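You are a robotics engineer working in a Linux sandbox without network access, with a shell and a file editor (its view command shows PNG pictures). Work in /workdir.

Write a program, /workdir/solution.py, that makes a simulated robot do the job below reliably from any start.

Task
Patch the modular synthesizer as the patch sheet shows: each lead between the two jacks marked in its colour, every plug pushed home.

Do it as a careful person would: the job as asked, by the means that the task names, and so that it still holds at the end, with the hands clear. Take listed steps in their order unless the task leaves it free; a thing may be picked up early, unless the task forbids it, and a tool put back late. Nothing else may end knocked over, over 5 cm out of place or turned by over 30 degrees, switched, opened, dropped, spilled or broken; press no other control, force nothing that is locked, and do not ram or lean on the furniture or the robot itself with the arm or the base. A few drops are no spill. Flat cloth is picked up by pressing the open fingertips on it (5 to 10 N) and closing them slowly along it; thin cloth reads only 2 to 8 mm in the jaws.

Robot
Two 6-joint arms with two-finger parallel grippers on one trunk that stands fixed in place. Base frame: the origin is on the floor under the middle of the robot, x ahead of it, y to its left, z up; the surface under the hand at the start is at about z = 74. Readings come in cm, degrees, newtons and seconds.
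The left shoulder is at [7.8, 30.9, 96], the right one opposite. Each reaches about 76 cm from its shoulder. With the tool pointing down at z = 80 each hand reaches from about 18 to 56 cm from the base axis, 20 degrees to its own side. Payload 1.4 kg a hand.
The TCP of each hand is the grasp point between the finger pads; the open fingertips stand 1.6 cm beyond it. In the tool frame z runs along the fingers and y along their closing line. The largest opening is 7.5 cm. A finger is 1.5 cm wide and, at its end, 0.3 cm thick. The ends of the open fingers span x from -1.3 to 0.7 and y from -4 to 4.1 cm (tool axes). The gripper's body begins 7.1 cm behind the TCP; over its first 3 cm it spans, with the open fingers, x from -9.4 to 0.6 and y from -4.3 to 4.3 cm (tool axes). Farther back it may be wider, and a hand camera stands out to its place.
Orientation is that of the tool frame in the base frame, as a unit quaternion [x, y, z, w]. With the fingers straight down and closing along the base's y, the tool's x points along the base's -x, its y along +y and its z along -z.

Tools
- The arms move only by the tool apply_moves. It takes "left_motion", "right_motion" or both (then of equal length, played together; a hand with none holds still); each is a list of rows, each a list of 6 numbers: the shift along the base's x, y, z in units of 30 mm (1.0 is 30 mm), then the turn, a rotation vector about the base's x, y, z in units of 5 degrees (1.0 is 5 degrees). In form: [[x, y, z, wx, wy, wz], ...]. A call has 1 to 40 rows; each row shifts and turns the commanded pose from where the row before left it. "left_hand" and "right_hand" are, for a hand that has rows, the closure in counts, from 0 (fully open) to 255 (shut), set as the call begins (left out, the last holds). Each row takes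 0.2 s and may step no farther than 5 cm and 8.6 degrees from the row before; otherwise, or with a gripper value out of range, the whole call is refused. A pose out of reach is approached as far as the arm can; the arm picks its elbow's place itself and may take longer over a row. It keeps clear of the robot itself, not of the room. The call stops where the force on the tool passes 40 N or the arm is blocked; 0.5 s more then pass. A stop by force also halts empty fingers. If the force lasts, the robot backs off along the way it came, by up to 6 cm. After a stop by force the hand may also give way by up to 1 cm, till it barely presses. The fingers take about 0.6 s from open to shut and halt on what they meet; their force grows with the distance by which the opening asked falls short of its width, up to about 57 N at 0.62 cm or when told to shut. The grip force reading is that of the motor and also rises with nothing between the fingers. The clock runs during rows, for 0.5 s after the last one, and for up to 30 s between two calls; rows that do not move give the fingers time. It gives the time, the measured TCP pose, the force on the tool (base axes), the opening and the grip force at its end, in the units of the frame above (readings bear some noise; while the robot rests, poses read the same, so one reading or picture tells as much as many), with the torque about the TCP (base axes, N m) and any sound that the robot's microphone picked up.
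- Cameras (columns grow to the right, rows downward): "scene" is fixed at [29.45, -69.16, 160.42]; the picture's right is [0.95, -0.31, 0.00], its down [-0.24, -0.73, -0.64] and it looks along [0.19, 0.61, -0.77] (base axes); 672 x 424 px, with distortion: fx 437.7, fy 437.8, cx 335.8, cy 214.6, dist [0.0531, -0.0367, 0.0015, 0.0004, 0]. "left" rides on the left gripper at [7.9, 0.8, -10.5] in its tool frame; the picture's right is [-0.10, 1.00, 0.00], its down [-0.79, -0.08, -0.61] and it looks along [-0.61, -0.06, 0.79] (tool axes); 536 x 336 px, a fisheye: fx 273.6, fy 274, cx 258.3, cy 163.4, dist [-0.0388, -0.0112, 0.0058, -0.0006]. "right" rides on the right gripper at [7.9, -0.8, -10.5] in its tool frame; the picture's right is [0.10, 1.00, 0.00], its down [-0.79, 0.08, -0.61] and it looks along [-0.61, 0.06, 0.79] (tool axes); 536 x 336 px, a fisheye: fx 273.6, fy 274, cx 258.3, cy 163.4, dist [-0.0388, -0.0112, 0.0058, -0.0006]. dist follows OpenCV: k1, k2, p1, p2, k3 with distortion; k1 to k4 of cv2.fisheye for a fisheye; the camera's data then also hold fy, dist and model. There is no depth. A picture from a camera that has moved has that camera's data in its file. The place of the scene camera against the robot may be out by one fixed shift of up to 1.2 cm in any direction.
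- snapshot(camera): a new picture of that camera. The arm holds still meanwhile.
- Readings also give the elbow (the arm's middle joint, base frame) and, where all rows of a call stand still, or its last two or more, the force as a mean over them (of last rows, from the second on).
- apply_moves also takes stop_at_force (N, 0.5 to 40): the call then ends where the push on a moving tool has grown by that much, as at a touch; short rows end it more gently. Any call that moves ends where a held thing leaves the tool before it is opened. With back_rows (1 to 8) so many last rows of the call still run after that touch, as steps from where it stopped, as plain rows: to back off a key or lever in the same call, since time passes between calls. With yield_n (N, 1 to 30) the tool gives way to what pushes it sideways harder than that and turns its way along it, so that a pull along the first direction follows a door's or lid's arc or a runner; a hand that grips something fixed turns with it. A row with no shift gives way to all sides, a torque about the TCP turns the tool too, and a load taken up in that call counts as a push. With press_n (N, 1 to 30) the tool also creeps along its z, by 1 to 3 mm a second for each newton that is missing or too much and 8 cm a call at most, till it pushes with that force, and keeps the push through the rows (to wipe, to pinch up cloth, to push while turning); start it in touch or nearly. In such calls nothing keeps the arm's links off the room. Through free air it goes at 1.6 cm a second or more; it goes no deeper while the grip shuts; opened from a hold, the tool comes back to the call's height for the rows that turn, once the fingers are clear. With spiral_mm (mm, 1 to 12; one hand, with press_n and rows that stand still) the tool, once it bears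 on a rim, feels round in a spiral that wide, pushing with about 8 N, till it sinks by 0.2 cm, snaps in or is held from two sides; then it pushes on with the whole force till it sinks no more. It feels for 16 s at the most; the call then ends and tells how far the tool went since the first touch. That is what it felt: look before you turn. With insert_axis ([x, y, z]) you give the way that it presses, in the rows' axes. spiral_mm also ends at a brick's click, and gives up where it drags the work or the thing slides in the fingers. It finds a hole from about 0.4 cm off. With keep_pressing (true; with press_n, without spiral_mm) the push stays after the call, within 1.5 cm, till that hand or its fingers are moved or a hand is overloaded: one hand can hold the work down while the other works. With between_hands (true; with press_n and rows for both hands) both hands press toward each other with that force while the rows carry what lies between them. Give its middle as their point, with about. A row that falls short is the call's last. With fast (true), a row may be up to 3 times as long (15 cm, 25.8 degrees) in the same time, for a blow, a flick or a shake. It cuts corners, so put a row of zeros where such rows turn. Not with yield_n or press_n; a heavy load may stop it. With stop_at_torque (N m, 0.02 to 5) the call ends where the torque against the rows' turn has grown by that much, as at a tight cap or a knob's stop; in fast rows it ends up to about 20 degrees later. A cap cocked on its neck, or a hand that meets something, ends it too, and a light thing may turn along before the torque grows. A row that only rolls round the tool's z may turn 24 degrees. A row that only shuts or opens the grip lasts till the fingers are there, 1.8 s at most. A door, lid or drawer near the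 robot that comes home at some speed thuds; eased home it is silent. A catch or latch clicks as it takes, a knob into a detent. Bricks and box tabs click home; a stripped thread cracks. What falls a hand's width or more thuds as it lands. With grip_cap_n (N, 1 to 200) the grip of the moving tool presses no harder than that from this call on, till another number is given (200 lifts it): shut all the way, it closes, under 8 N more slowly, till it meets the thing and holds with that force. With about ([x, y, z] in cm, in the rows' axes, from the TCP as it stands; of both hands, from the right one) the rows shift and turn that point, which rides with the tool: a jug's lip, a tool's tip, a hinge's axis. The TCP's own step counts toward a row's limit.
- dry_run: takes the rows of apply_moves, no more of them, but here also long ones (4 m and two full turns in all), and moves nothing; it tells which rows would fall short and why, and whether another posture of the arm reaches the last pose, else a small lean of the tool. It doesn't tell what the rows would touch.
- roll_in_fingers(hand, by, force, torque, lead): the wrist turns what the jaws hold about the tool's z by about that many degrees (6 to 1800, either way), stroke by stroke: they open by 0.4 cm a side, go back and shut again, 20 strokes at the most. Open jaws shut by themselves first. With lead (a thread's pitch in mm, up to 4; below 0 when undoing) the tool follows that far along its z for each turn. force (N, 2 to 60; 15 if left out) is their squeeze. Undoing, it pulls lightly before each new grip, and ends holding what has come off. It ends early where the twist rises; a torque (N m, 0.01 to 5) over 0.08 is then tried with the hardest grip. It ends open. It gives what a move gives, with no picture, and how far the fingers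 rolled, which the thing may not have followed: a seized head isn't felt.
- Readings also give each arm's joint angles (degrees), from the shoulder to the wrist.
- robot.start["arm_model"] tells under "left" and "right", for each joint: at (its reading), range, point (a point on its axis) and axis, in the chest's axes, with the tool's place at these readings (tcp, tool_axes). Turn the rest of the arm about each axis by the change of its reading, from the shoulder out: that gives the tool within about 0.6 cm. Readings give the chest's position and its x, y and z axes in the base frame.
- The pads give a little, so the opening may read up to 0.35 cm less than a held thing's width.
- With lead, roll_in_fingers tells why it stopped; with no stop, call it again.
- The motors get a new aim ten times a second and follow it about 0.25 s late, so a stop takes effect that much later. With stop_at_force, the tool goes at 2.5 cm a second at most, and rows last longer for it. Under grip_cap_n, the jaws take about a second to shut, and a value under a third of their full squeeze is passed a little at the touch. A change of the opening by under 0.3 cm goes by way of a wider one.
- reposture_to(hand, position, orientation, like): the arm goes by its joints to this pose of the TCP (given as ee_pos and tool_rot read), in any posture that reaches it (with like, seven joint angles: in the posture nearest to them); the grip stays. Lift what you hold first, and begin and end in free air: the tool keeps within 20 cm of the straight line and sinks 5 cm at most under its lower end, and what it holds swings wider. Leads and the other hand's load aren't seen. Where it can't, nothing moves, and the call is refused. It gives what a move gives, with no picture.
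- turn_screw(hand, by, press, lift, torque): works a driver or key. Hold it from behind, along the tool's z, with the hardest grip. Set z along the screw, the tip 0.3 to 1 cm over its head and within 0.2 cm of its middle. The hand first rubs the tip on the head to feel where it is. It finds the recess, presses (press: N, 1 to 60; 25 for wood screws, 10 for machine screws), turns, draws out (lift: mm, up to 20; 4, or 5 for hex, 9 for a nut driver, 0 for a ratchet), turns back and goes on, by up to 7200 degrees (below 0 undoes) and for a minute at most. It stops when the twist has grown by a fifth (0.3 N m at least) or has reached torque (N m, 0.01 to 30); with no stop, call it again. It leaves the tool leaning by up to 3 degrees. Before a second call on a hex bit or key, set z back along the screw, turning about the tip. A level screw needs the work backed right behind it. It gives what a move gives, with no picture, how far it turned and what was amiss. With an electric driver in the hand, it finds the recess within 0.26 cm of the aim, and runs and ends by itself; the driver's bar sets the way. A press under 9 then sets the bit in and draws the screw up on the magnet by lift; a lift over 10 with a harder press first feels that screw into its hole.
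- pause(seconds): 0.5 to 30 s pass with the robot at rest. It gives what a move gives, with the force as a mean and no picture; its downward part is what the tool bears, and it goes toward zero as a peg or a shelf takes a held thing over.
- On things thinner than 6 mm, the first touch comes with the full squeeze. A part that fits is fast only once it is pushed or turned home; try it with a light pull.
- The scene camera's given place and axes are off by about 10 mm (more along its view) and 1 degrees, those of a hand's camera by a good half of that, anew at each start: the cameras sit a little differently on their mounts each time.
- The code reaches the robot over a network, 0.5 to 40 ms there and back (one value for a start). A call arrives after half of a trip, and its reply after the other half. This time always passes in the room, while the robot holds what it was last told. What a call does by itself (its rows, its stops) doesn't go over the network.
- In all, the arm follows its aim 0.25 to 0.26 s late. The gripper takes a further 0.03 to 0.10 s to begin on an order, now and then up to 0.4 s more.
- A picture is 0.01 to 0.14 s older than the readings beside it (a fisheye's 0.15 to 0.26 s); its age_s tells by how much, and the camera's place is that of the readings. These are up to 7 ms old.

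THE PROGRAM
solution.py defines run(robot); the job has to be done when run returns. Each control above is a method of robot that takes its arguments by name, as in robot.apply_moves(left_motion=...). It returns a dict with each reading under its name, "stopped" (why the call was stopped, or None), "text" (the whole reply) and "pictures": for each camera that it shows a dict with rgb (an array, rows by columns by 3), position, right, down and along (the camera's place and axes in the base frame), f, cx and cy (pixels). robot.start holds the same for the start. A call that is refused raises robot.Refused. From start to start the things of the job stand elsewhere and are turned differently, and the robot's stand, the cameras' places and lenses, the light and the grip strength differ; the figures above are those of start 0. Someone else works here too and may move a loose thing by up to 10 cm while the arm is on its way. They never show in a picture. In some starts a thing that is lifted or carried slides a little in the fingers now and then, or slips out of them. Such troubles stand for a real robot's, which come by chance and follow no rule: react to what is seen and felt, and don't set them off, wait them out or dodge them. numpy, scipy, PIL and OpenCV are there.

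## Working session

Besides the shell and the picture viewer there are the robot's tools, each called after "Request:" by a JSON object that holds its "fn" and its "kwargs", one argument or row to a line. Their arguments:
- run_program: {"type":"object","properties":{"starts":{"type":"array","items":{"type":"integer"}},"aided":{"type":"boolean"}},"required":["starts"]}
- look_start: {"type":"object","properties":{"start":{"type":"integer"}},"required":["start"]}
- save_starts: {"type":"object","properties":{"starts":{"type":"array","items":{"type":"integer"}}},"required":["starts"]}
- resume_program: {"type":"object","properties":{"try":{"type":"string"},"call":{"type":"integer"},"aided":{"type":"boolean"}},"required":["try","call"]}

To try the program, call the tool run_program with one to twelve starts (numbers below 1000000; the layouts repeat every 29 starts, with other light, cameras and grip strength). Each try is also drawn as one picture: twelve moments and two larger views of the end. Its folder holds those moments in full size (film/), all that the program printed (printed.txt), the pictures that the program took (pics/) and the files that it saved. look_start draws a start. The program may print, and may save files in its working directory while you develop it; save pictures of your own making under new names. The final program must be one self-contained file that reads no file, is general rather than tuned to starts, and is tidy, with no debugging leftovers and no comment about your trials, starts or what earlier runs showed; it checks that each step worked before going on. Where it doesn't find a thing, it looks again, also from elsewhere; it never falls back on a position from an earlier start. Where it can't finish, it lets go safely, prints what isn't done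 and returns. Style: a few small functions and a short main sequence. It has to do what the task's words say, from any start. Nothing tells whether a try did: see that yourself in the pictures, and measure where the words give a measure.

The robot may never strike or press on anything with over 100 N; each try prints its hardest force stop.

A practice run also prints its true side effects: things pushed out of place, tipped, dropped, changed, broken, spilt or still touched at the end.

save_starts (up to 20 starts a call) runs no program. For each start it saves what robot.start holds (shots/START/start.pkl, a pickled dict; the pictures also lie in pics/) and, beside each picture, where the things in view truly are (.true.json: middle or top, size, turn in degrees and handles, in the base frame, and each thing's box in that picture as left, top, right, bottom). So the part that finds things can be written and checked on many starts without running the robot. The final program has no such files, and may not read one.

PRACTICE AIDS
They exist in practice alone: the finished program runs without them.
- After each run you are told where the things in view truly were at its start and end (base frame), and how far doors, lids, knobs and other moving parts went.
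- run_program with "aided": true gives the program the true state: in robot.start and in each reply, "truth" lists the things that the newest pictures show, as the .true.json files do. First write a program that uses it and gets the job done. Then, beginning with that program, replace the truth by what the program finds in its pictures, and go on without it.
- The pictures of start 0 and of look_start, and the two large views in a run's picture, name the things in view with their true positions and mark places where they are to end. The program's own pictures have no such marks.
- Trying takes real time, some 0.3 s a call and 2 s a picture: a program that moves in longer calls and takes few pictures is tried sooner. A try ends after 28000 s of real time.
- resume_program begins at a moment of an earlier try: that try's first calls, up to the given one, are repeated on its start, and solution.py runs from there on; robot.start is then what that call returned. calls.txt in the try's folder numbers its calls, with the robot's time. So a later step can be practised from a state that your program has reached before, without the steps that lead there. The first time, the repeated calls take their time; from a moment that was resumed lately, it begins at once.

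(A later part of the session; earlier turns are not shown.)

```bash
cd /workdir && sed -n 481,900p solution.py
```

```text
    return Fit(plug, covariance, visible[found & (np.abs(miss) < 1.2)].sum() / (visible.sum() + 1),
               np.average(found * np.exp(-np.square(miss / 0.6)), weights=length * (1 + free)))


def fit_lying(view, colour, plug, doubt, reach):
    """Fit a loose plug, whose lead may hold its rear up."""
    guesses = [plug @ shift(BARREL, 0, tilt / 50) @ turn(0, tilt, 0) @ shift(-BARREL, 0, 0) for tilt in (0, 8, 16)]
    fits = [fit_plug(view, colour, guess, doubt, reach) for guess in guesses]
    return max(fits, key=lambda fit: fit.closeness - 0.01 * abs(tilt_of(fit.pose)))


# ---------------------------------------------------------------- the arms

class Arm:
    """One arm, steered by its joints so that their friction can be allowed for.

    Its errors are an offset of each joint's reading and a shift of its base. The sight of the panel tells them.
    """

    def __init__(self, robot, side):
        self.robot, self.side, start = robot, side, robot.start
        model, chest = start["arm_model"][side], frame(np.transpose(start["chest axes"]), start["chest position"])
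        self.zero, self.limits, points, axes = (np.array(model[key], float)[JOINTS] for key in ("at", "range", "point", "axis"))
        self.points, self.axes = apply(chest, points), axes / norm(axes, axis=1, keepdims=True) @ chest[:3, :3].T
        self.home = chest @ frame(Rotation.from_matrix(np.transpose(model["tool_axes"])).as_matrix(), model["tcp"])
        self.limits[2] = ELBOW_RANGE
        self.outward = 1 if side == "left" else -1
        self.errors, self.doubt = np.zeros(9), spread(2, 1.5, 1.5, 2.5, 3.5, 2.5, 1.5, 1.5, 0.6)
        self.read(start)
        self.aim, self.drag, self.bias = self.joints, DRAG, np.zeros(6)
        self.snapped, self.stopped, self.picked_at = False, False, None
        self.pictures = [start["pictures"][side]]
        axes = Rotation.from_matrix(np.transpose([self.pictures[0][key] for key in ("right", "down", "along")]))
        self.mount = inv(self.pose) @ frame(axes.as_matrix(), self.pictures[0]["position"])

    @property
    def pose(self):
        return self.chain(self.joints, self.errors)[0]

    def read(self, reply):
        self.joints, self.width = np.array(reply[self.side + "_joint angles"], float)[JOINTS], reply[self.side + "_width"]
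        force = np.array(reply[self.side + "_wrist_force"])
        self.shaking = norm(force - reply.get(self.side + "_mean force", force)) > 3.5

    def chain(self, joints, errors=np.zeros(9)):
        """The tool's pose, and the joints' axes and a point on each, at these readings."""
        link, axes, points = shift(*errors[6:]), [], []
        for axis, point, angle in zip(self.axes, self.points, np.radians(joints + errors[:6] - self.zero)):
            axes.append(link[:3, :3] @ axis)
            points.append(apply(link, point))
            rotation = cv2.Rodrigues(axis * angle)[0]
            link = link @ frame(rotation, point - rotation @ point)
        return link @ self.home, np.array(axes), np.array(points)

    def correct(self, pose, doubt):
        """Learn the errors from where the tool is seen to be (a Kalman filter). False if that is not credible."""
        errors, prior = self.errors, self.doubt + spread(*[0.12] * 6, 0.02, 0.02, 0.02)
        for _ in range(3):
            miss, slope = linearise(lambda errors: difference(self.chain(self.joints, errors)[0], pose), errors)
            miss = miss + slope @ (self.errors - errors)
            trust = inv(slope @ prior @ slope.T + doubt + spread(0.1, 0.1, 0.1, 0.3, 0.3, 0.3))
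            errors = self.errors - prior @ slope.T @ trust @ miss
        if miss @ trust @ miss > 60:
            return False
        self.errors, self.doubt = errors, prior - prior @ slope.T @ trust @ slope @ prior
        return True

    def solve(self, pose, margin=1.5):
        """The joint readings that come nearest to a pose. Where a joint meets its limit, the others make up for it."""
        joints = self.within([heading(pose[:3, 3] - self.points[0]) * self.axes[0, 2], 30, 70, 40, 90, 0], margin)
        for _ in range(30):
            tool, axes, points = self.chain(joints, self.errors)
            miss = np.r_[pose[:3, 3] - tool[:3, 3], 20 * np.radians(rotation_vector(pose @ inv(tool))), np.zeros(6)]
            jacobian = np.radians(np.c_[np.cross(axes, tool[:3, 3] - points), 20 * axes, np.eye(6)].T)
            step = lsq_linear(jacobian, miss, [self.within(joints + most, margin) - joints for most in (-25, 25)], "bvls").x
            joints = joints + step
            if norm(step) < 0.01:
                break
        return joints

    def within(self, joints, margin=0.5):
        return np.clip(joints, self.limits[:, 0] + margin, self.limits[:, 1] - margin)

    def reaches(self, *poses, margin=5):
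        return all(norm(difference(self.chain(self.solve(pose, margin), self.errors)[0], pose)) < 0.05 for pose in poses)

    def rows(self, start, end, pace):
        """Rows that turn the joints evenly from one aim to another, by at most the pace (cm) each."""
        count = 1
        while True:
            poses = [self.chain(joints)[0] for joints in np.linspace(start, end, count + 1)]
            rows = np.array([np.r_[(after - before)[:3, 3] / 3, rotation_vector(after @ inv(before)) / 5]
                             for before, after in zip(poses, poses[1:])])
            excess = max(norm(rows[:, :3], axis=1).max(), norm(rows[:, 3:], axis=1).max()) * 3 / pace
            if excess <= 1:
                return rows.tolist()
            count = int(np.ceil(count * excess))

    def send(self, rows, aim, opening=None):
        """Play rows that end at an aim, and let the arm come to rest."""
        hand = {} if opening is None else {self.side + "_hand": int(np.clip(round(255 - opening * 34.2), 0, 255))}
        rows = rows + [[0] * 6] * 2
        for first in range(0, len(rows), 40):
            reply = self.robot.apply_moves(**{self.side + "_motion": rows[first:first + 40]}, **hand)
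            self.read(reply)
            self.snapped = (self.snapped or "snap" in reply["text"]) and "heard: pop" not in reply["text"]
            if reply["stopped"] or "out of reach" in reply["text"]:
                self.aim, self.stopped = self.joints, True
                raise Stopped(f"the {self.side} arm stopped short")
        self.aim = aim

    def aim_at(self, *aims, pace=1.5):
        aims = [self.aim, *map(self.within, aims)]
        self.send([row for start, end in zip(aims, aims[1:]) for row in self.rows(start, end, pace)], aims[-1])

    def renew_aim(self):
        """Give the aim outright, since a stop leaves it only roughly known. For free air."""
        pose, self.stopped = self.chain(self.aim)[0], False
        self.read(self.robot.reposture_to(hand=self.side, position=pose[:3, 3].tolist(),
                                          orientation=Rotation.from_matrix(pose[:3, :3]).as_quat().tolist()))

    def move(self, *poses, pace=3.5, opening=None, touch=None):
        """Go through the poses, aiming each joint beyond its goal by as much as it will trail.

        A move that may end in a touch goes its last leg at that pace. The others teach how much the joints trail.
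        """
        rows, aim, goal = [], self.aim, self.joints
        for pose in poses:
            start, goal = goal, self.solve(pose)
            way = np.sign(goal - start) * (np.abs(goal - start) > 0.06)
            lag = np.where(way == 0, aim - start, self.bias + way * self.drag)
            if np.abs(start + lag - aim).max() > 0.2:
                rows, aim = rows + self.rows(aim, self.within(start + lag), 4.5), self.within(start + lag)
            rows, aim = rows + self.rows(aim, self.within(goal + lag), pose is poses[-1] and touch or pace), self.within(goal + lag)
        self.send(rows, aim, opening)
        if not touch:
            if distance(self.pose, self.chain(goal, self.errors)[0]) > 4:
                raise Stopped(f"the {self.side} arm is held up")
            surprise = np.clip(goal - self.joints, -0.5, 0.5) * (np.abs(goal - start) > 0.3) / max(pace - 1.5, 1)
            self.bias, self.drag = self.bias + 0.2 * surprise, self.drag + 0.1 * way * surprise

    def trim(self, point, line):
        """Bring a point of the tool onto the x axis of a frame by two wrist joints, which do not stick as the others do."""
        for _ in range(5):
            tool, axes, points = self.chain(self.joints, self.errors)
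            miss = apply(inv(line) @ tool, point)[1:]
            if norm(miss) < 0.08:
                return
            step = np.zeros(6)
            step[3:5] = -np.degrees(np.linalg.solve((np.cross(axes, apply(tool, point) - points)[3:5] @ line[:3, 1:3]).T, miss))
            slack = np.maximum(0.6 * self.drag - np.sign(step) * (self.aim - self.joints - self.bias), 0)
            self.aim_at(self.aim + (np.abs(step) > 0.1) * (np.clip(step, -3, 3) + np.sign(step) * slack))

    def spring(self, joints, point, force):
        """By how much the joints give when the tool bears a force at a point."""
        _, axes, points = self.chain(joints, self.errors)
        return np.degrees(np.cross(axes, (point - points) / 100) @ force / STIFFNESS)

    def press(self, pose, point, force):
        """Aim as far beyond a pose as makes a force at a point."""
        goal = self.solve(pose)
        self.aim_at(goal + self.bias + self.drag * np.clip(2 * (goal - self.joints), -1, 1) + self.spring(goal, point, force))

    def grip(self, opening):
        self.send([[0] * 6] * 2, self.aim, opening)

    def holds_plug(self, by_barrel=True):
        return (1.0 if by_barrel else 0.2) < self.width < 1.6

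    def snapshot(self):
        for _ in range(3):
            if self.shaking:
                self.read(self.robot.pause(seconds=1))
        return self.robot.snapshot(camera=self.side)["pictures"][self.side]


# ---------------------------------------------------------------- the bench

def hand_points(opening):
    """Points on the hull of the hand and its camera (tool axes)."""
    corners = [(0.7, 1.6), (-0.4, 1.6), (-1.8, 0), (-4, -2.2), (-6, -3.7), (-9.4, -4.5), (-9.4, -18), (0.7, -18), (0.7, -7), (0.7, 1.6)]
    x, z = np.vstack([np.linspace(start, end, 8) for start, end in zip(corners, corners[1:])]).T
    y = np.where(z < -4.4, 4.3, opening / 2 + np.interp(z, [-4, -2, 0, 1.6], [1.97, 1.1, 0.52, 0.3]))
    camera = list(product((7, 10), (-2.5, 2.5), (-13, -10)))
    return np.vstack([np.c_[x, side * y, z] for side in (-1, -0.5, 0, 0.5, 1)] + [camera])


class Bench:
    """The two arms and the synthesizer between them. Only one arm is over the table's middle at a time."""

    def __init__(self, robot):
        self.left, self.right = self.arms = Arm(robot, "left"), Arm(robot, "right")
        self.busy, self.failed, self.panel, self.level, self.raised = self.right, None, None, None, False
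        self.places, self.tried, self.plugged, self.home, self.troubles = {}, [], {}, [], 0

    def park(self, arm):
        arm.move(tool_at((25, 52 * arm.outward, 100), 5, 25 * arm.outward), pace=4.5)

    def take(self, arm):
        if arm is not self.busy:
            self.park(self.busy)
        self.busy = arm
        return arm

    def set_panel(self, seen, tcp):
        """Fix where the panel stands, from how it looks from a hand whose place is read better than its tilt."""
        level = seen @ inv(board_at((0, 0, 0), PANEL_SLOPE, 0))
        turned = turn(0, 0, heading(level[:, 0]))
        x, y, _ = tcp - apply(turned @ inv(level), tcp)
        self.level = shift(x, y, 0) @ turned
        self.panel = self.level @ board_at((0, 0, PANEL_HEIGHT), PANEL_SLOPE, 0)

    def locate(self, arm, view, search):
        """Correct an arm and its view by the panel, if that is seen. The view's panel is where it then seems to be.

        The modules look much alike, so a search also tries the panel one module to either side.
        """
        count, seen, doubt = (0, None, None) if self.panel is None else PANEL.fit(view, self.panel, 3 if search else 1.5)
        enough = 18 - len(self.plugged) // 2 if search else 10
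        if search and count < enough:
            count, seen, doubt = PANEL.search(view)
        if search:
            count, seen, doubt = PANEL.best_fit(view, [seen @ shift(x, 0, 0) for x in (0, -MODULE, MODULE)], 1)
        view.panel = self.panel
        if count < enough:
            return False
        if self.panel is None:
            self.set_panel(seen, arm.pose[:3, 3])
        hand = inv(seen) @ arm.pose
        _, slope = linearise(lambda change: difference(inv(nudge(change)) @ hand, hand), np.zeros(6))
        if not arm.correct(self.panel @ hand, slope @ doubt @ slope.T):
            if not search or count < enough + 4:
                return False
            self.set_panel(seen, arm.pose[:3, 3])
        view.pose, view.panel = arm.pose @ arm.mount, arm.pose @ inv(hand)
        return True

    def look(self, arm, search=False):
        view = View(arm.snapshot(), arm.pose @ arm.mount)
        view.located = self.locate(arm, view, search)
        return view

    def look_at(self, ahead, aside):
        """Look down at a place on the table, given from the middle of the panel's lower row, with a hand that can."""
        for pitch, arm in product((10, 15, 20, 25, 30), (self.busy, *self.arms)):
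            pose = tool_at(apply(self.level, (ahead - 23 * np.tan(np.radians(pitch + 18)), aside, 99)), pitch)
            if arm.reaches(pose):
                self.take(arm).move(pose, opening=7.5)
                return self.look(arm, search=True)
        return None

    def clearance(self, tool, opening, plugs=True):
        """How far the hand is from the robot's own base plate, the case, its knobs and (if asked) the plugs in its panel."""
        points = apply(tool, hand_points(opening))
        (x, y, z), ahead = apply(inv(self.panel), points).T, apply(inv(self.level), points)[:, 0]
        boxes = [(points[:, 0] - PLATE_EDGE - 0.5, points[:, 2] - PLATE_TOP - 1),
                 (np.abs(x) - CASE_HALF_WIDTH, z - 0.3, -3 - ahead, ahead - 18),
                 (np.abs(x) - 16, z - 1.6, -z, np.abs(y - 11.9) - 1.3)]
        if plugs and self.plugged:
            taken = JACKS[list(self.plugged), 0]
            boxes.append((taken.min() - 2 - x, x - taken.max() - 2, np.abs(x) - 17, z - 5, -z, np.abs(y - 2.3) - 3.3))
        return min(np.max(box, axis=0).min() for box in boxes)

    def off_loops(self, tool):
        """How far the hand's camera, which would hook them, is from the loops of the leads that are in at both ends."""
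        ahead, aside, z = apply(inv(self.level) @ tool, (8.5, 0, -11.3))
        loops = [JACKS[jacks] for jacks in map(self.jacks_with, HUES) if len(jacks) == 2]
        return min((max(abs(aside + x.mean()) - np.ptp(x) / 2 - 2.7, z - 90 - y.max() / 2, ahead - 3, y.min() - LOOP - ahead)
                    for x, y, _ in map(np.transpose, loops)), default=np.inf)

    def jacks_with(self, colour):
        return [jack for jack, plug in self.plugged.items() if plug == colour]

    def aside(self, pose):
        """How far to the left of the panel's middle something is."""
        return apply(inv(self.level), pose[:3, 3])[1]


def survey(bench, arm):
    """Find the camera's true place on a hand, and the panel from there."""
    middle = 12 if bench.panel is None else bench.panel[1, 3]
    for x, aside, pitch in ((28, 0, 10), (22, 14, 5), (33, 4, 15), (20, 6, 5), (30, 26, 10), (26, 36, 10)):
        y = arm.outward * (max(arm.outward * middle, -2) + aside)
        bench.take(arm).move(tool_at((x, y, 99), pitch), opening=7.5)
        arm.pictures.append(arm.snapshot())
        mount = fit_mount(arm.pictures, arm.mount)
        if mount is not None:
            arm.mount = mount
            if bench.locate(arm, View(arm.pictures[-1], arm.pose @ mount), search=True):
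                return
    raise Hopeless(f"the {arm.side} hand does not find the panel")


def read_patch(bench):
    """Read the sheet that stands behind the synthesizer."""
    arm = bench.take(bench.left)
    for ahead, aside, pitch in ((7, 3, 48), (5, 10, 52), (10, 14, 55), (8, -6, 55), (3, 20, 42), (12, 6, 42)):
        pose = tool_at(apply(bench.level, (ahead, aside, 107)), pitch)
        if arm.reaches(pose):
            arm.move(pose)
            patch = read_sheet(View(arm.snapshot(), arm.pose @ arm.mount))
            if patch:
                return patch
    raise Hopeless("the patch sheet cannot be read")


def find_leads(bench):
    """Note where the plugs of each colour lie on the mats beside the synthesizer."""
    views = [bench.look_at(9, 32 * side) for side in (-1, 1)]
    for colour in HUES:
        spots = [spot for view in views if view for spot in spot_plugs(view, colour, bench.panel) if spot[0] > SURE]
        if spots:
            bench.places[colour] = pair_of(bench, spots)


def pair_of(bench, spots):
    """The best of some spotted plugs, with any beside it. The inner one comes first."""
    _, best = max(spots, key=lambda spot: spot[0])
    return sorted((plug for _, plug in spots if distance(plug, best) < 6), key=lambda plug: abs(bench.aside(plug)))


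# ---------------------------------------------------------------- fetching a plug

def grasp_pose(pitch):
    """The tool on a lying plug, with the fingertips just on the ground beside it."""
    reach = 1.6 * np.cos(np.radians(pitch)) + 0.7 * np.sin(np.radians(abs(pitch)))
    return tool_at(((34 - pitch) / 40, 0, reach - RADIUS - 0.1), pitch)


PICK_PITCH, WIDE, LOOSE, CAGE = 48, 3.2, 2.4, 1.8
CARRY_GRASP, PUSH_GRASP = shift(0.95, 0, 0.2) @ grasp_pose(PICK_PITCH), shift(0.9, 0, 0.1) @ grasp_pose(66)


def approach(pitch, roll, yaw=0, along=0, back=0):
    """The poses by which the hand comes down on a lying plug (plug axes): two to look from, and two to land by.

    A hand that takes the plug askew swings round from even more askew.
    """
    grasp, swing = shift(0, 0, abs(roll) / 60) @ grasp_pose(pitch), 30 * np.sin(np.radians(yaw))
    poses = tool_at((-pitch / 8, 0, 10), 0.63 * pitch), tool_at((-back, 0, 5.5), 0.83 * pitch), shift(0, 0, 1.8) @ grasp, grasp
    return [shift(along + 1.25, 0, 0) @ turn(roll, 0, 0) @ turn(0, 0, yaw + more * swing) @ shift(-1, 0, 0) @ pose
            for pose, more in zip(poses, (2, 1, 0, 0))]


def socket(panel, jack, roll):
    """The frame at the mouth of a jack, its x pointing in."""
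    return panel @ shift(*JACKS[jack]) @ turn(0, 0, 90) @ turn(0, 90, 0) @ turn(roll, 0, 0)


def seated(mouth, depth, lean=0):
    """The pose of a plug whose tip is so deep in a jack."""
    return mouth @ shift(depth, 0, 0) @ turn(0, -lean, 0) @ shift(-TIP, 0, 0)


def find_plug(bench, colour):
    """Look for a loose plug of a colour, first where its lead lay. Gives the view and the plug's pose."""
    places, found = bench.places.get(colour, []), []
    side = np.sign(bench.aside(places[0])) if places else 1
    for ahead, aside in ((9, 32), (0, 24), (-6, 0), (8, 46), (-10, 20), (0, -26), (12, -36)):
        view = bench.look_at(ahead, aside * side)
        spots = [(score, plug) for score, plug in (spot_plugs(view, colour, bench.panel) if view else [])
                 if score > LIKELY and sum(distance(plug, place) < 2.5 for place in bench.tried) < 3]
        if any(score > SURE for score, _ in spots):
            found = [(1, view, pair_of(bench, [spot for spot in spots if spot[0] > SURE])[0])]
            break
        found += [(score, view, plug) for score, plug in spots]
    if not found:
        raise Lost(f"no loose {colour} plug is to be seen")
    _, view, plug = max(found, key=lambda spot: spot[0])
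    bench.tried.append(plug)
    return view, plug


def can_pick(bench, arm, plug, poses, opening, margin):
    """Whether an arm can go through an approach with a margin. A margin below zero lets it pass among the loops."""
    tools = [plug @ pose for pose in poses]
    return (all(bench.clearance(tool, opening) > margin and (margin < 0 or bench.off_loops(tool) > margin) for tool in tools)
            and arm.reaches(tools[-1]) and arm.reaches(*tools[:2], margin=2))


def roll_at(bench, arm, jack):
    """The roll about a jack's axis with which an arm can put a plug in, leaning it a little; None if there is none."""
    for roll, lean in sorted(product(range(0, -61 * arm.outward, -5 * arm.outward), (-2, 1, 4)), key=lambda pair: abs(pair[0]) + 5 * pair[1]):
        mouth = socket(bench.panel, jack, roll)
        if arm.reaches(*(seated(mouth, depth, lean) @ CARRY_GRASP for depth in (-1, 1)), seated(mouth, HOME) @ PUSH_GRASP):
            return roll
    return None


def plan(bench, plug, routes, margin=0.3, yaws=np.arange(-30, 31, 7.5)):
    """The route (arm, jack, roll) that suits a plug as it lies, and the approach and opening to pick it up with; or None."""
    ways, options = sorted((2 * abs(roll) + abs(yaw), roll, yaw) for roll in range(-10, 11, 5) for yaw in yaws), []
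    for arm in {arm for arm, _, _ in routes}:
        back = 2 * ramp(norm(plug[:2, 3] - arm.points[0, :2]), 30, 40)
        for cost, roll, yaw in ways:
            way = approach(PICK_PITCH, roll, yaw, min(abs(yaw) / 50, 0.3), back), WIDE + abs(yaw) / 30
            if can_pick(bench, arm, plug, *way, margin):
                stretch = max(70 - arm.solve(plug @ way[0][-1])[2], 0)
                cost += 2 * stretch + 4 * (arm is not bench.busy) + 50 * (arm is bench.failed)
                options += [(cost + abs(route[2]) + 8 * distance(plug, socket(bench.panel, route[1], 0)), route, *way)
                            for route in routes if route[0] is arm]
                break
    return min(options, key=lambda option: option[0])[1:] if options else None


def free_side(view, plug):
    """1 or -1 if another lead lies against one flank of a plug, so that a finger has to come down between them; else 0."""
    leads, flank = np.max([view.tint(colour) for colour in HUES], axis=0), np.mgrid[0.3:2.4:0.3, 1.3:2:0.2, :1].reshape(3, -1).T
    left, right = (sample(leads, view.project(apply(plug, flank * (1, side, 1)))).mean() > 0.45 for side in (1, -1))
    return 0 if off_mat(plug) else int(right) - int(left)


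def pick(bench, arm, colour, plug, poses, opening):
    """Come down on a plug by sight and grasp it."""
    arm.move(at_height(plug @ poses[0], 99), plug @ poses[0], opening=opening)
    doubt = spread(0.3, 1, 0.4, 0.5, 3, 8)
    for reach, onward, touch in ((2, poses[1:2], None), (1, poses[2:], 0.5)):
        view = bench.look(arm)
        plug, doubt, share, _ = fit_lying(view, colour, plug, doubt + spread(0.1, 0.1, 0.1, 0.3, 0.5, 0.5), reach)
        if share < 0.55:
```

```bash
cd /workdir && sed -n 901,1305p solution.py
```

```text
            raise Trouble(f"the {colour} plug is not where it was")
        landing = lying(plug) @ shift(0, free_side(view, plug) * min(opening / 2 - 0.8, 0.8), 0)
        arm.move(*(landing @ pose for pose in onward), pace=2, touch=touch)
    grasp_plug(arm, colour, lying(plug) @ poses[-1])


def grasp_plug(arm, colour, tool):
    """Narrow the fingers about a plug, lower them until they are on the ground or slide along it, and shut them."""
    for below in (0.3, 0.9, 1.4):
        arm.move(shift(0, 0, -below) @ tool, opening=CAGE, touch=0.5)
        miss = (arm.pose - tool)[:3, 3]
        if miss[2] < 0.25 or norm(miss[:2]) > 0.45:
            break
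    arm.picked_at = arm.pose
    arm.grip(0)
    if not arm.holds_plug(by_barrel=False):
        raise Trouble(f"the fingers missed the {colour} plug")


def lay_down(arm, tool):
    """Carry the held plug to a pose of the tool on the ground, and let it go between the fingers."""
    lifted = at_height(arm.pose, max(arm.pose[2, 3], tool[2, 3] + min(2 + distance(tool, arm.pose) / 2, 20)))
    arm.move(*straight(arm.pose, lifted, 3), at_height(tool, lifted[2, 3]), shift(0, 0, 1.5) @ tool, tool, pace=2, touch=0.5)
    arm.grip(CAGE)


def free_spots(bench, view, colour, plug):
    """Places on a plug's mat to lay it, best first: near, clear of other leads, new, and with its stiff lead little turned or stretched."""
    others = np.max([view.tint(other) for other in HUES if other != colour], axis=0)
    footprint = np.mgrid[-6:7:0.5, -2.5:2.6:0.5, :1].reshape(3, -1).T
    side, skew = bench.aside(bench.places.get(colour, [plug])[0]), heading((inv(bench.level) @ plug)[:, 0])
    places = [place for places in bench.places.values() for place in places if bench.aside(place) * side > 0]
    spots = [shift(*place[:3, 3]) @ frame(bench.level[:3, :3]) @ shift(-back, 0, 0) @ turn(0, 0, share * skew)
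             for place, back, share in product(places, (1, 4, 8, 11), (1, 0.5, 0))]
    return sorted(spots, key=lambda spot: distance(spot, plug) + abs(difference(spot, plug)[5]) / 6
                  + 3 * sum(max(distance(spot, socket(bench.panel, jack, 0)) - 28, 0) for jack in bench.jacks_with(colour))
                  + 200 * sample(others, view.project(apply(spot, footprint))).mean()
                  + 6 * sum(distance(spot, place) < 4 for place in bench.tried[:-1]))


def awkward_grasp(bench, plug, spot, arms):
    """The plainest way to take a plug from above and lay it on a spot: arm, approach, opening, and the tool that lays it.

    Off the mats a finger may find no room beside the plug, so there, as after a vain try, its lead is taken if it can be.
    """
    on_plug = [LOOSE], (0, 1, 1.9, 4), arms, (0, 180), (0, 10, -10, 20, -20, 30, -30)
    by_plug = [*product([0.3], *on_plug, (20, 0, -15)), *product([-0.2], *on_plug, (-15, 0, 20))]
    by_lead = [*product([0.7], [WIDE], (-3, -4.5, -6, -7.5), arms, [0], (0, 10, -10), (15, 25, 35))]
    lead_first = (off_mat(plug) + sum(distance(plug, place) < 2.5 for place in bench.tried[:-1])) % 2
    for margin, opening, along, arm, yaw, roll, pitch in by_lead + by_plug if lead_first else by_plug + by_lead:
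        poses = [shift(0, 0, 0.45 * (along < 0)) @ pose for pose in approach(pitch, roll, yaw, along)]
        if can_pick(bench, arm, plug, poses, opening, margin):
            for twist in (0, 35, -35, 70, -70):
                place = spot @ turn(0, 0, twist) @ shift(max(-along, 0), 0, 0)
                if can_pick(bench, arm, place, poses[-1:], opening, 0.3):
                    return arm, poses, opening, place @ poses[-1]
    raise Trouble("no hand gets at a plug")


def lay_better(bench, view, colour, plug, routes):
    """Move an awkward plug to where it can be fetched. Gives its route if it is then in the hand.

    Its lead would pull it back, so the fingers stay about it while they turn to their new grasp.
    """
    for spot in free_spots(bench, view, colour, plug):
        choice = plan(bench, spot, routes, margin=1.5, yaws=[0])
        if choice:
            break
    else:
        raise Trouble(f"there is no place to fetch the {colour} plug from")
    route, (*_, regrasp), _ = choice
    arm, poses, opening, laid = awkward_grasp(bench, plug, spot, sorted(bench.arms, key=lambda arm: arm is not route[0]))
    pick(bench, bench.take(arm), colour, plug, poses, opening)
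    by_barrel = arm.holds_plug()
    lay_down(arm, laid)
    view = bench.look(arm)
    fits = [fit_plug(view, colour, spot @ turn(0, 0, skew), spread(1, 0.5, 0.1, 0.5, 1, 20), 1.5, arm) for skew in range(-32, 33, 8)]
    plug, _, share, _ = max(fits, key=lambda fit: fit.closeness)
    tool = spot @ shift(*apply(inv(spot) @ plug, (0.7, 0, 0))[:2] - (0.7, 0), 0) @ regrasp
    if share < 0.6 or not by_barrel or arm is not route[0] or abs(difference(tool, laid)[5]) > 30:
        arm.grip(WIDE)
        back_off(arm)
        return None
    arm.move(*straight(laid, tool, 4), pace=1, touch=1)
    grasp_plug(arm, colour, tool)
    return route


def fetch(bench, colour, routes):
    """Get a plug into a hand that can put it in a jack. Gives its route, or None if it has only been moved."""
    view, plug = find_plug(bench, colour)
    choice = plan(bench, plug, routes)
    if choice is None:
        return lay_better(bench, view, colour, plug, routes)
    route, poses, opening = choice
    pick(bench, bench.take(route[0]), colour, plug, poses, opening)
    return route


def back_off(arm):
    """Draw a hand back into free air, and steady its aim there."""
    away = shift(-3.4, 0, 4.9) @ arm.pose
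    arm.move(away, at_height(away, max(away[2, 3], 95)), pace=2, touch=2.5)
    arm.renew_aim()


# ---------------------------------------------------------------- plugging in

def fit_held(view, colour, arm, grasp):
    """Fit the held plug, given the grasp that it was last thought to have.

    It is seen almost end-on, so many guesses are tried. One that is held high or far forward is likely to point down.
    """
    def merit(fit):
        seen = inv(fit.pose) @ arm.pose
        likely = PICK_PITCH + 0.7 + 20 * np.clip(0.95 - seen[2, 3], 0, 0.7) + 1.5 * max(seen[0, 3] - 1, 0)
        tilt = np.degrees(np.arcsin(seen[0, 2])) - likely
        return fit.closeness - 0.03 * abs(max(tilt, -7)) - 0.06 * min((seen - grasp)[0, 3] ** 2, 1)

    guesses = [arm.pose @ inv(CARRY_GRASP) @ shift((CARRY_GRASP - grasp)[0, 3] + along, 0, 0) @ turn(0, tilt, 0)
               for along, tilt in product((-1.8, -0.9, 0, 0.9), (-26, -21, -16, -11, -7, -3, 0, 3, 6, 10, 14))]
    return max((fit_plug(view, colour, guess, spread(1, 0.08, 0.3, 0.5, 0.7, 1), 0.6, arm, pale=True) for guess in guesses), key=merit)


def watch_plug(bench, arm, colour, jack, roll, held=None):
    """See how the plug sits in the hand and where the jack's mouth is. What is hidden is taken to be as it last was."""
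    if not arm.holds_plug():
        raise Trouble(f"the {colour} plug has slipped out")
    view = bench.look(arm)
    plug, _, share, _ = fit_held(view, colour, arm, CARRY_GRASP if held is None else inv(held))
    if held is None and (share < 0.5 or not view.located):
        raise Trouble(f"the {colour} plug and its jack are not in sight")
    return inv(arm.pose) @ plug if held is None or share > 0.6 else held, socket(view.panel, jack, roll)


def tip_in(mouth, arm, held):
    """Where the held plug's tip is in a jack: its depth, and how far off the axis it is either way."""
    return apply(inv(mouth) @ arm.pose @ held, (TIP, 0, 0))


def has_entered(tip, rim):
    """Whether a tip is in its jack, given how deep the rim seems to be."""
    return norm(tip[1:]) < 0.8 and tip[0] > max(rim + 0.5, 0.4) + 0.2 * ramp(norm(tip[1:]), 0.2, 0.4)


def feel_for_hole(arm, mouth, held):
    """Lean the tip on the jack's rim and stir it, steering it toward the middle, until it sinks."""
    tip, lean = tip_in(mouth, arm, held), np.array([5.0, 0, 0])
    goal, sunk = arm.solve(shift(*mouth[:3, :3] @ ((tip[0] + 0.8, 0, 0) - tip)) @ arm.pose), tip[0] + 0.6
    for force in (2.5, 3.2, 4):
        lean += (0.5, *np.clip(-4 * tip[1:], -1.5, 1.5))
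        stir = [lean + (0, force * np.cos(angle), force * np.sin(angle)) for angle in np.arange(8) * np.pi / 4] + [lean]
        arm.aim_at(*(goal + arm.bias + arm.spring(goal, mouth[:3, 3], mouth[:3, :3] @ push) for push in stir), pace=4)
        tip = tip_in(mouth, arm, held)
        if tip[0] > sunk:
            return


def stands_in_jack(arm, mouth, held):
    """Whether the held plug's tip stays where it is when the hand pushes it to either side."""
    joints, ends = arm.joints, []
    for push in ((1, 4, 0), (1, -4, 0), (4, 0, 0)):
        arm.aim_at(joints + arm.bias + arm.spring(joints, mouth[:3, 3], mouth[:3, :3] @ push), pace=3)
        ends.append(tip_in(mouth, arm, held))
    return arm.snapped or ends[0][1] - ends[1][1] < 0.9


def poise(bench, arm, mouth, held, depth):
    """The tool that holds a plug so far from its jack, leaning it no more than the knobs and the arm's reach demand."""
    for lean in range(0, 15, 2):
        tool, deeper = (seated(mouth, depth + further, lean) @ inv(held) for further in (0, 2))
        if bench.clearance(deeper, LOOSE, False) > 0.6 and arm.reaches(tool, deeper, margin=3):
            return tool
    raise Trouble("the hand cannot bring a plug to its jack")


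def overhang(bench, jacks):
    """By how much the loop between two jacks reaches over the robot's plate."""
    span = JACKS[jacks[0]] - JACKS[jacks[1]]
    return PLATE_EDGE + LOOP - norm(span) ** 2 / 80 - apply(bench.panel, JACKS[jacks].mean(0))[0]


def carry(bench, colour, arm, jack, roll):
    """Lift the held plug straight off the ground and take it to its jack.

    It goes in front of the knobs, so low as to drag its lead little, unless its loop has to clear the plate or raised loops.
    """
    if not arm.holds_plug():
        raise Trouble("a plug sits badly in the hand")
    tool, lifted = poise(bench, arm, socket(bench.panel, jack, roll), inv(CARRY_GRASP), -5), shift(0, 0, 6) @ arm.pose
    height, back, short = 98 if JACKS[jack, 1] else 92.5, np.clip(apply(inv(bench.level), lifted[:3, 3])[0] - 1, 0, 12), 2
    if any(bench.raised or overhang(bench, [first, jack]) > 0 for first in bench.jacks_with(colour)):
        height, back, short = 103, 0, -2
    start, end = shift(-back, 0, 0) @ at_height(lifted, height - 2) @ turn(0, 10, 0), shift(-short, 0, 0) @ at_height(tool, height)
    arm.move(*straight(arm.pose, lifted, 3), start, *straight(start, end, 3), tool, pace=2.5)


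def insert(bench, colour, arm, jack, roll):
    """Carry the plug over and guide its tip into the jack as far as it goes lightly. Gives the jack's mouth and the depth.

    A miss tells how deep the rim seems to be. The aim is then varied, most in the way that the plug may tilt in the fingers.
    """
    carry(bench, colour, arm, jack, roll)
    held, mouth = watch_plug(bench, arm, colour, jack, roll)
    rim = 0.12 + 0.6 * max(-inv(held)[0, 3], 0)
    for aside in (shift(0, y, z) for y, z in ((0, 0), (0, 0.3), (0, -0.3), (0, 0), (0, 0.65), (0.3, 0.15), (-0.3, 0.15))):
        arm.move(poise(bench, arm, mouth @ aside, held, min(rim, 0) - 0.55), pace=1.5)
        held, mouth = watch_plug(bench, arm, colour, jack, roll, held)
        arm.trim(apply(held, (TIP, 0, 0)), mouth @ aside)
        with suppress(Stopped):
            arm.move(shift(*(1.8 - tip_in(mouth, arm, held)[0]) * mouth[:3, 0]) @ arm.pose, touch=0.8)
        held, mouth = watch_plug(bench, arm, colour, jack, roll, held)
        if not arm.snapped and not has_entered(tip_in(mouth @ aside, arm, held), rim):
            rim = min(rim, tip_in(mouth, arm, held)[0])
            with suppress(Stopped):
                feel_for_hole(arm, mouth @ aside, held)
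            held, mouth = watch_plug(bench, arm, colour, jack, roll, held)
        tip = tip_in(mouth @ aside, arm, held)
        if arm.snapped or has_entered(tip, rim):
            if not arm.snapped and not stands_in_jack(arm, mouth, held):
                raise Trouble(f"the {colour} plug has not gone into its jack")
            return mouth, HOME if arm.snapped else np.clip(tip[0], 1.1, 2)
        arm.move(shift(*(-3 - tip[0]) * mouth[:3, 0]) @ arm.pose, touch=1.5)
        if arm.stopped:
            arm.renew_aim()
    raise Trouble(f"the {colour} plug does not find its jack")


def push(arm, colour, mouth, depth):
    """Take a plug that stands in its jack more from behind, so that the hand clears the knobs, and push it."""
    arm.move(seated(mouth, depth) @ PUSH_GRASP, pace=1.5)
    arm.grip(0)
    if not arm.holds_plug():
        raise Trouble(f"the {colour} plug did not stay in its jack")
    start, inward = arm.pose, mouth[:3, 0]
    for force in (12, 16, 20, 24, 27):
        gone, home = (arm.pose - start)[:3, 3] @ inward, arm.snapped
        arm.press(shift(*(gone + 0.6) * inward) @ start, mouth[:3, 3], force * inward)
        if home or arm.snapped and force >= 20:
            return


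def release(arm):
    arm.aim_at(arm.joints, pace=3)
    arm.grip(LOOSE)


def reach_for(bench, arm, jack, roll):
    """Bring the open fingers just in front of a plug that stands in a jack. Gives the jack's mouth as seen from there."""
    plug = seated(socket(bench.panel, jack, roll), 2)
    bench.take(arm).move(plug @ shift(-12, 0, 4) @ PUSH_GRASP, plug @ shift(-2, 0, 2.5) @ PUSH_GRASP, pace=2.5, opening=LOOSE)
    view = bench.look(arm)
    return socket(view.panel, jack, roll)


def withdraw(arm):
    """Draw the open fingers off a plug in the panel, and upward off its lead."""
    plug = arm.pose @ inv(PUSH_GRASP)
    arm.move(plug @ shift(-2, 0, 2) @ PUSH_GRASP, plug @ shift(-13, 0, 4) @ PUSH_GRASP, pace=2.5)
    if arm.stopped:
        arm.renew_aim()


def push_home(arm, colour, mouth, depth):
    """Push a plug, with a fresh grip each time, until it is heard to snap in."""
    for depth in (depth, 1.9, 1.9, 1.9):
        push(arm, colour, mouth, depth)
        release(arm)
        if arm.snapped:
            return
    raise Trouble(f"the {colour} plug does not snap home")


def raise_loop(bench, first, last):
    """If a lead's loop would hang onto the robot's plate, twist its last plug in the jack so that the loop stands up."""
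    span, over = JACKS[first] - JACKS[last], overhang(bench, [first, last])
    if over < 0:
        return
    crowded = any(norm(JACKS[jack] - JACKS[last] - 2.9 * np.sign(span)) < 1 for jack in bench.plugged)
    rolls = np.sign(span[0]) * (np.arange(-20, 21, 10) if crowded else np.arange(-10, 51, 10))
    plugs = {roll: seated(socket(bench.panel, last, roll), HOME) for roll in rolls}
    options = [(arm, [roll for roll, plug in plugs.items() if arm.reaches(plug @ PUSH_GRASP, plug @ shift(-3, 0, 2.5) @ PUSH_GRASP)])
               for arm in (bench.busy, *bench.arms)]
    arm, rolls = max(options, key=lambda option: len(option[1]))
    if len(rolls) < 3:
        raise Trouble("a loop cannot be raised off the robot's plate")
    twist, bench.raised = (70 if JACKS[last, 1] else 155) + 9 * over, True
    mouth = reach_for(bench, arm, last, rolls[0])
    stroke = [seated(mouth, HOME) @ turn(roll - rolls[0], 0, 0) @ PUSH_GRASP for roll in rolls]
    way_back = stroke[:1]
    while twist > 15:
        poses = stroke[:round(twist / 10) + 1]
        arm.move(*way_back, pace=1.5)
        arm.grip(0)
        if not arm.holds_plug():
            raise Trouble("the fingers missed a plug that was to be twisted")
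        arm.move(*poses[1:], touch=1.5)
        arm.press(poses[-1], mouth[:3, 3], 16 * mouth[:3, 0])
        release(arm)
        twist, way_back = twist - 10 * (len(poses) - 1), poses[::-1]
    withdraw(arm)


# ---------------------------------------------------------------- the job

def recover(bench):
    """After a step has failed, lay back any plug that is in the hand, and draw the hand away."""
    arm = bench.busy
    if arm.holds_plug(by_barrel=False) and arm.picked_at is not None:
        with suppress(Trouble, arm.robot.Refused):
            back_off(arm)
            lay_down(arm, shift(0, 0, 0.3) @ arm.picked_at)
    arm.picked_at, opening = None, max(LOOSE, arm.width + 0.6)
    for _ in range(3):
        with suppress(Trouble, arm.robot.Refused):
            arm.grip(opening)
            back_off(arm)
            return


def plug_in(bench, colour, routes):
    """Get one end of a lead home: a loose plug while a jack is free, else one that stands in its jack."""
    free = [route for route in routes if route[1] not in bench.plugged]
    route = fetch(bench, colour, free) if free else min(routes, key=lambda route: abs(route[2]))
    if route is None:
        return
    arm, jack, _ = route
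    arm.snapped = False
    mouth, depth = insert(bench, colour, *route) if free else (reach_for(bench, *route), 1.9)
    bench.plugged[jack], bench.tried, arm.picked_at = colour, [], None
    try:
        release(arm)
        push_home(arm, colour, mouth, depth)
    finally:
        if arm.snapped:
            bench.home.append(jack)
    withdraw(arm)


def patch_lead(bench, colour, jacks):
    """Plug in both ends of a lead. Whenever a step fails, begin again from what is seen."""
    routes = [(arm, jack, roll_at(bench, arm, jack)) for arm in bench.arms for jack in jacks]
    bench.tried, bench.failed = [], None
    for _ in range(9):
        try:
            if bench.failed:
                check_plugs(bench)
            open_routes = [(arm, jack, roll) for arm, jack, roll in routes if roll is not None and jack not in bench.home]
            if not open_routes:
                if all(jack in bench.home for jack in jacks):
                    raise_loop(bench, *sorted(jacks, key=bench.home.index))
                return
            plug_in(bench, colour, open_routes)
            bench.failed = None
        except Lost as trouble:
            print(trouble)
            return
        except (Trouble, bench.busy.robot.Refused) as trouble:
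            print(trouble)
            bench.failed, bench.troubles = bench.busy, bench.troubles + 1
            if bench.troubles > 20:
                raise Hopeless("too many steps have failed") from trouble
            recover(bench)


def check_plugs(bench):
    """Look over the panel, and forget any plug that is no longer in its jack."""
    views = [view for view in (bench.look_at(7, aside) for aside in (7, -7)) if view]
    if not any(view.located for view in views):
        survey(bench, bench.busy)
        return
    for jack, colour in list(bench.plugged.items()):
        scores = [centre_plug(view, view.tint(colour, slack=4), seated(socket(view.panel, jack, 0), HOME), 0.3)[1] for view in views]
        if max(scores) < 0.2:
            del bench.plugged[jack]
            bench.home = [other for other in bench.home if other != jack]


def unfinished(bench, patch):
    """The leads that are not home at both ends. Those for the lower row come first, and then those that lie nearest."""
    inner = {colour: abs(bench.aside(places[0])) for colour, places in bench.places.items()}
    return sorted((colour for colour, jacks in patch.items() if set(jacks) - set(bench.home)),
                  key=lambda colour: (JACKS[patch[colour], 1].min(), inner.get(colour, 99)))


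def run(robot):
    bench, patch = Bench(robot), {}
    try:
        survey(bench, bench.left)
        patch = read_patch(bench)
        survey(bench, bench.right)
        find_leads(bench)
        for _ in range(3):
            for colour in unfinished(bench, patch):
                patch_lead(bench, colour, patch[colour])
            check_plugs(bench)
            if not unfinished(bench, patch):
                break
    except (Hopeless, Trouble, robot.Refused) as trouble:
        print(trouble)
        recover(bench)
    with suppress(Trouble, robot.Refused):
        bench.park(bench.busy)
    left_over = unfinished(bench, patch) if patch else ["all"]
    print(f"Not patched: {', '.join(left_over)}" if left_over else "Every lead is patched and home.")
```

```bash
cd /workdir && python3 - <<'E'
from PIL import Image, ImageDraw
import glob
ims=[]
for i in range(400,412):
    f=sorted(glob.glob(f'runs/043_start{i}/pics/*.png'), key=lambda s:int(s.split('/')[-1].split('_')[0]))[-1]
    im=Image.open(f).convert('RGB'); print(i,f,im.size)
    ims.append((i,im))
W,H=ims[0][1].size
sheet=Image.new('RGB',(W*3,H*4))
for k,(i,im) in enumerate(ims):
    ImageDraw.Draw(im).text((5,5),str(i),fill=(255,255,0))
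    sheet.paste(im,((k%3)*W,(k//3)*H))
sheet.save('tmp/ends.png'); print(sheet.size)
E
```

```text
400 runs/043_start400/pics/497_left.png (536, 336)
401 runs/043_start401/pics/503_left.png (536, 336)
402 runs/043_start402/pics/503_left.png (536, 336)
403 runs/043_start403/pics/500_left.png (536, 336)
404 runs/043_start404/pics/510_left.png (536, 336)
405 runs/043_start405/pics/496_left.png (536, 336)
406 runs/043_start406/pics/462_right.png (536, 336)
407 runs/043_start407/pics/452_left.png (536, 336)
408 runs/043_start408/pics/567_left.png (536, 336)
409 runs/043_start409/pics/566_left.png (536, 336)
410 runs/043_start410/pics/469_left.png (536, 336)
411 runs/043_start411/pics/475_left.png (536, 336)
(1608, 1344)
```

View /workdir/tmp/ends.png

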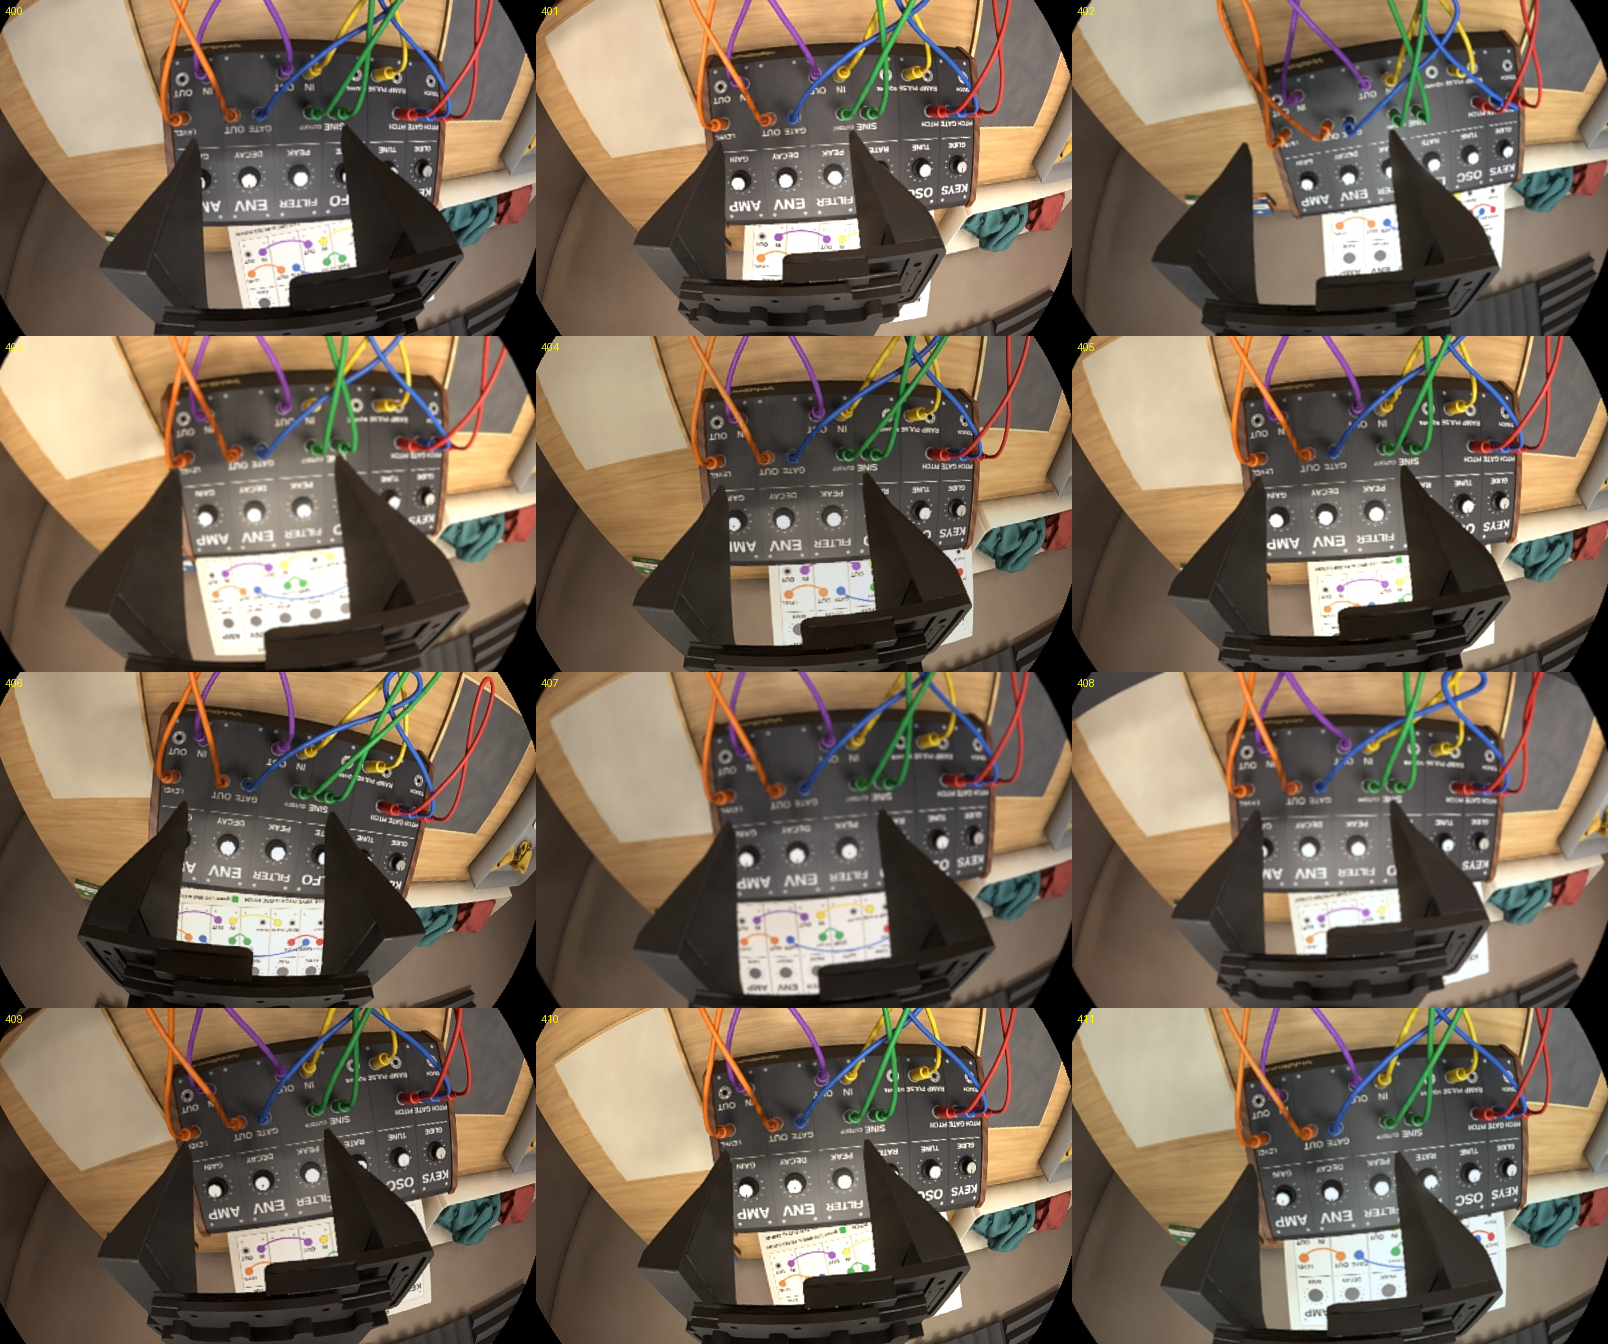

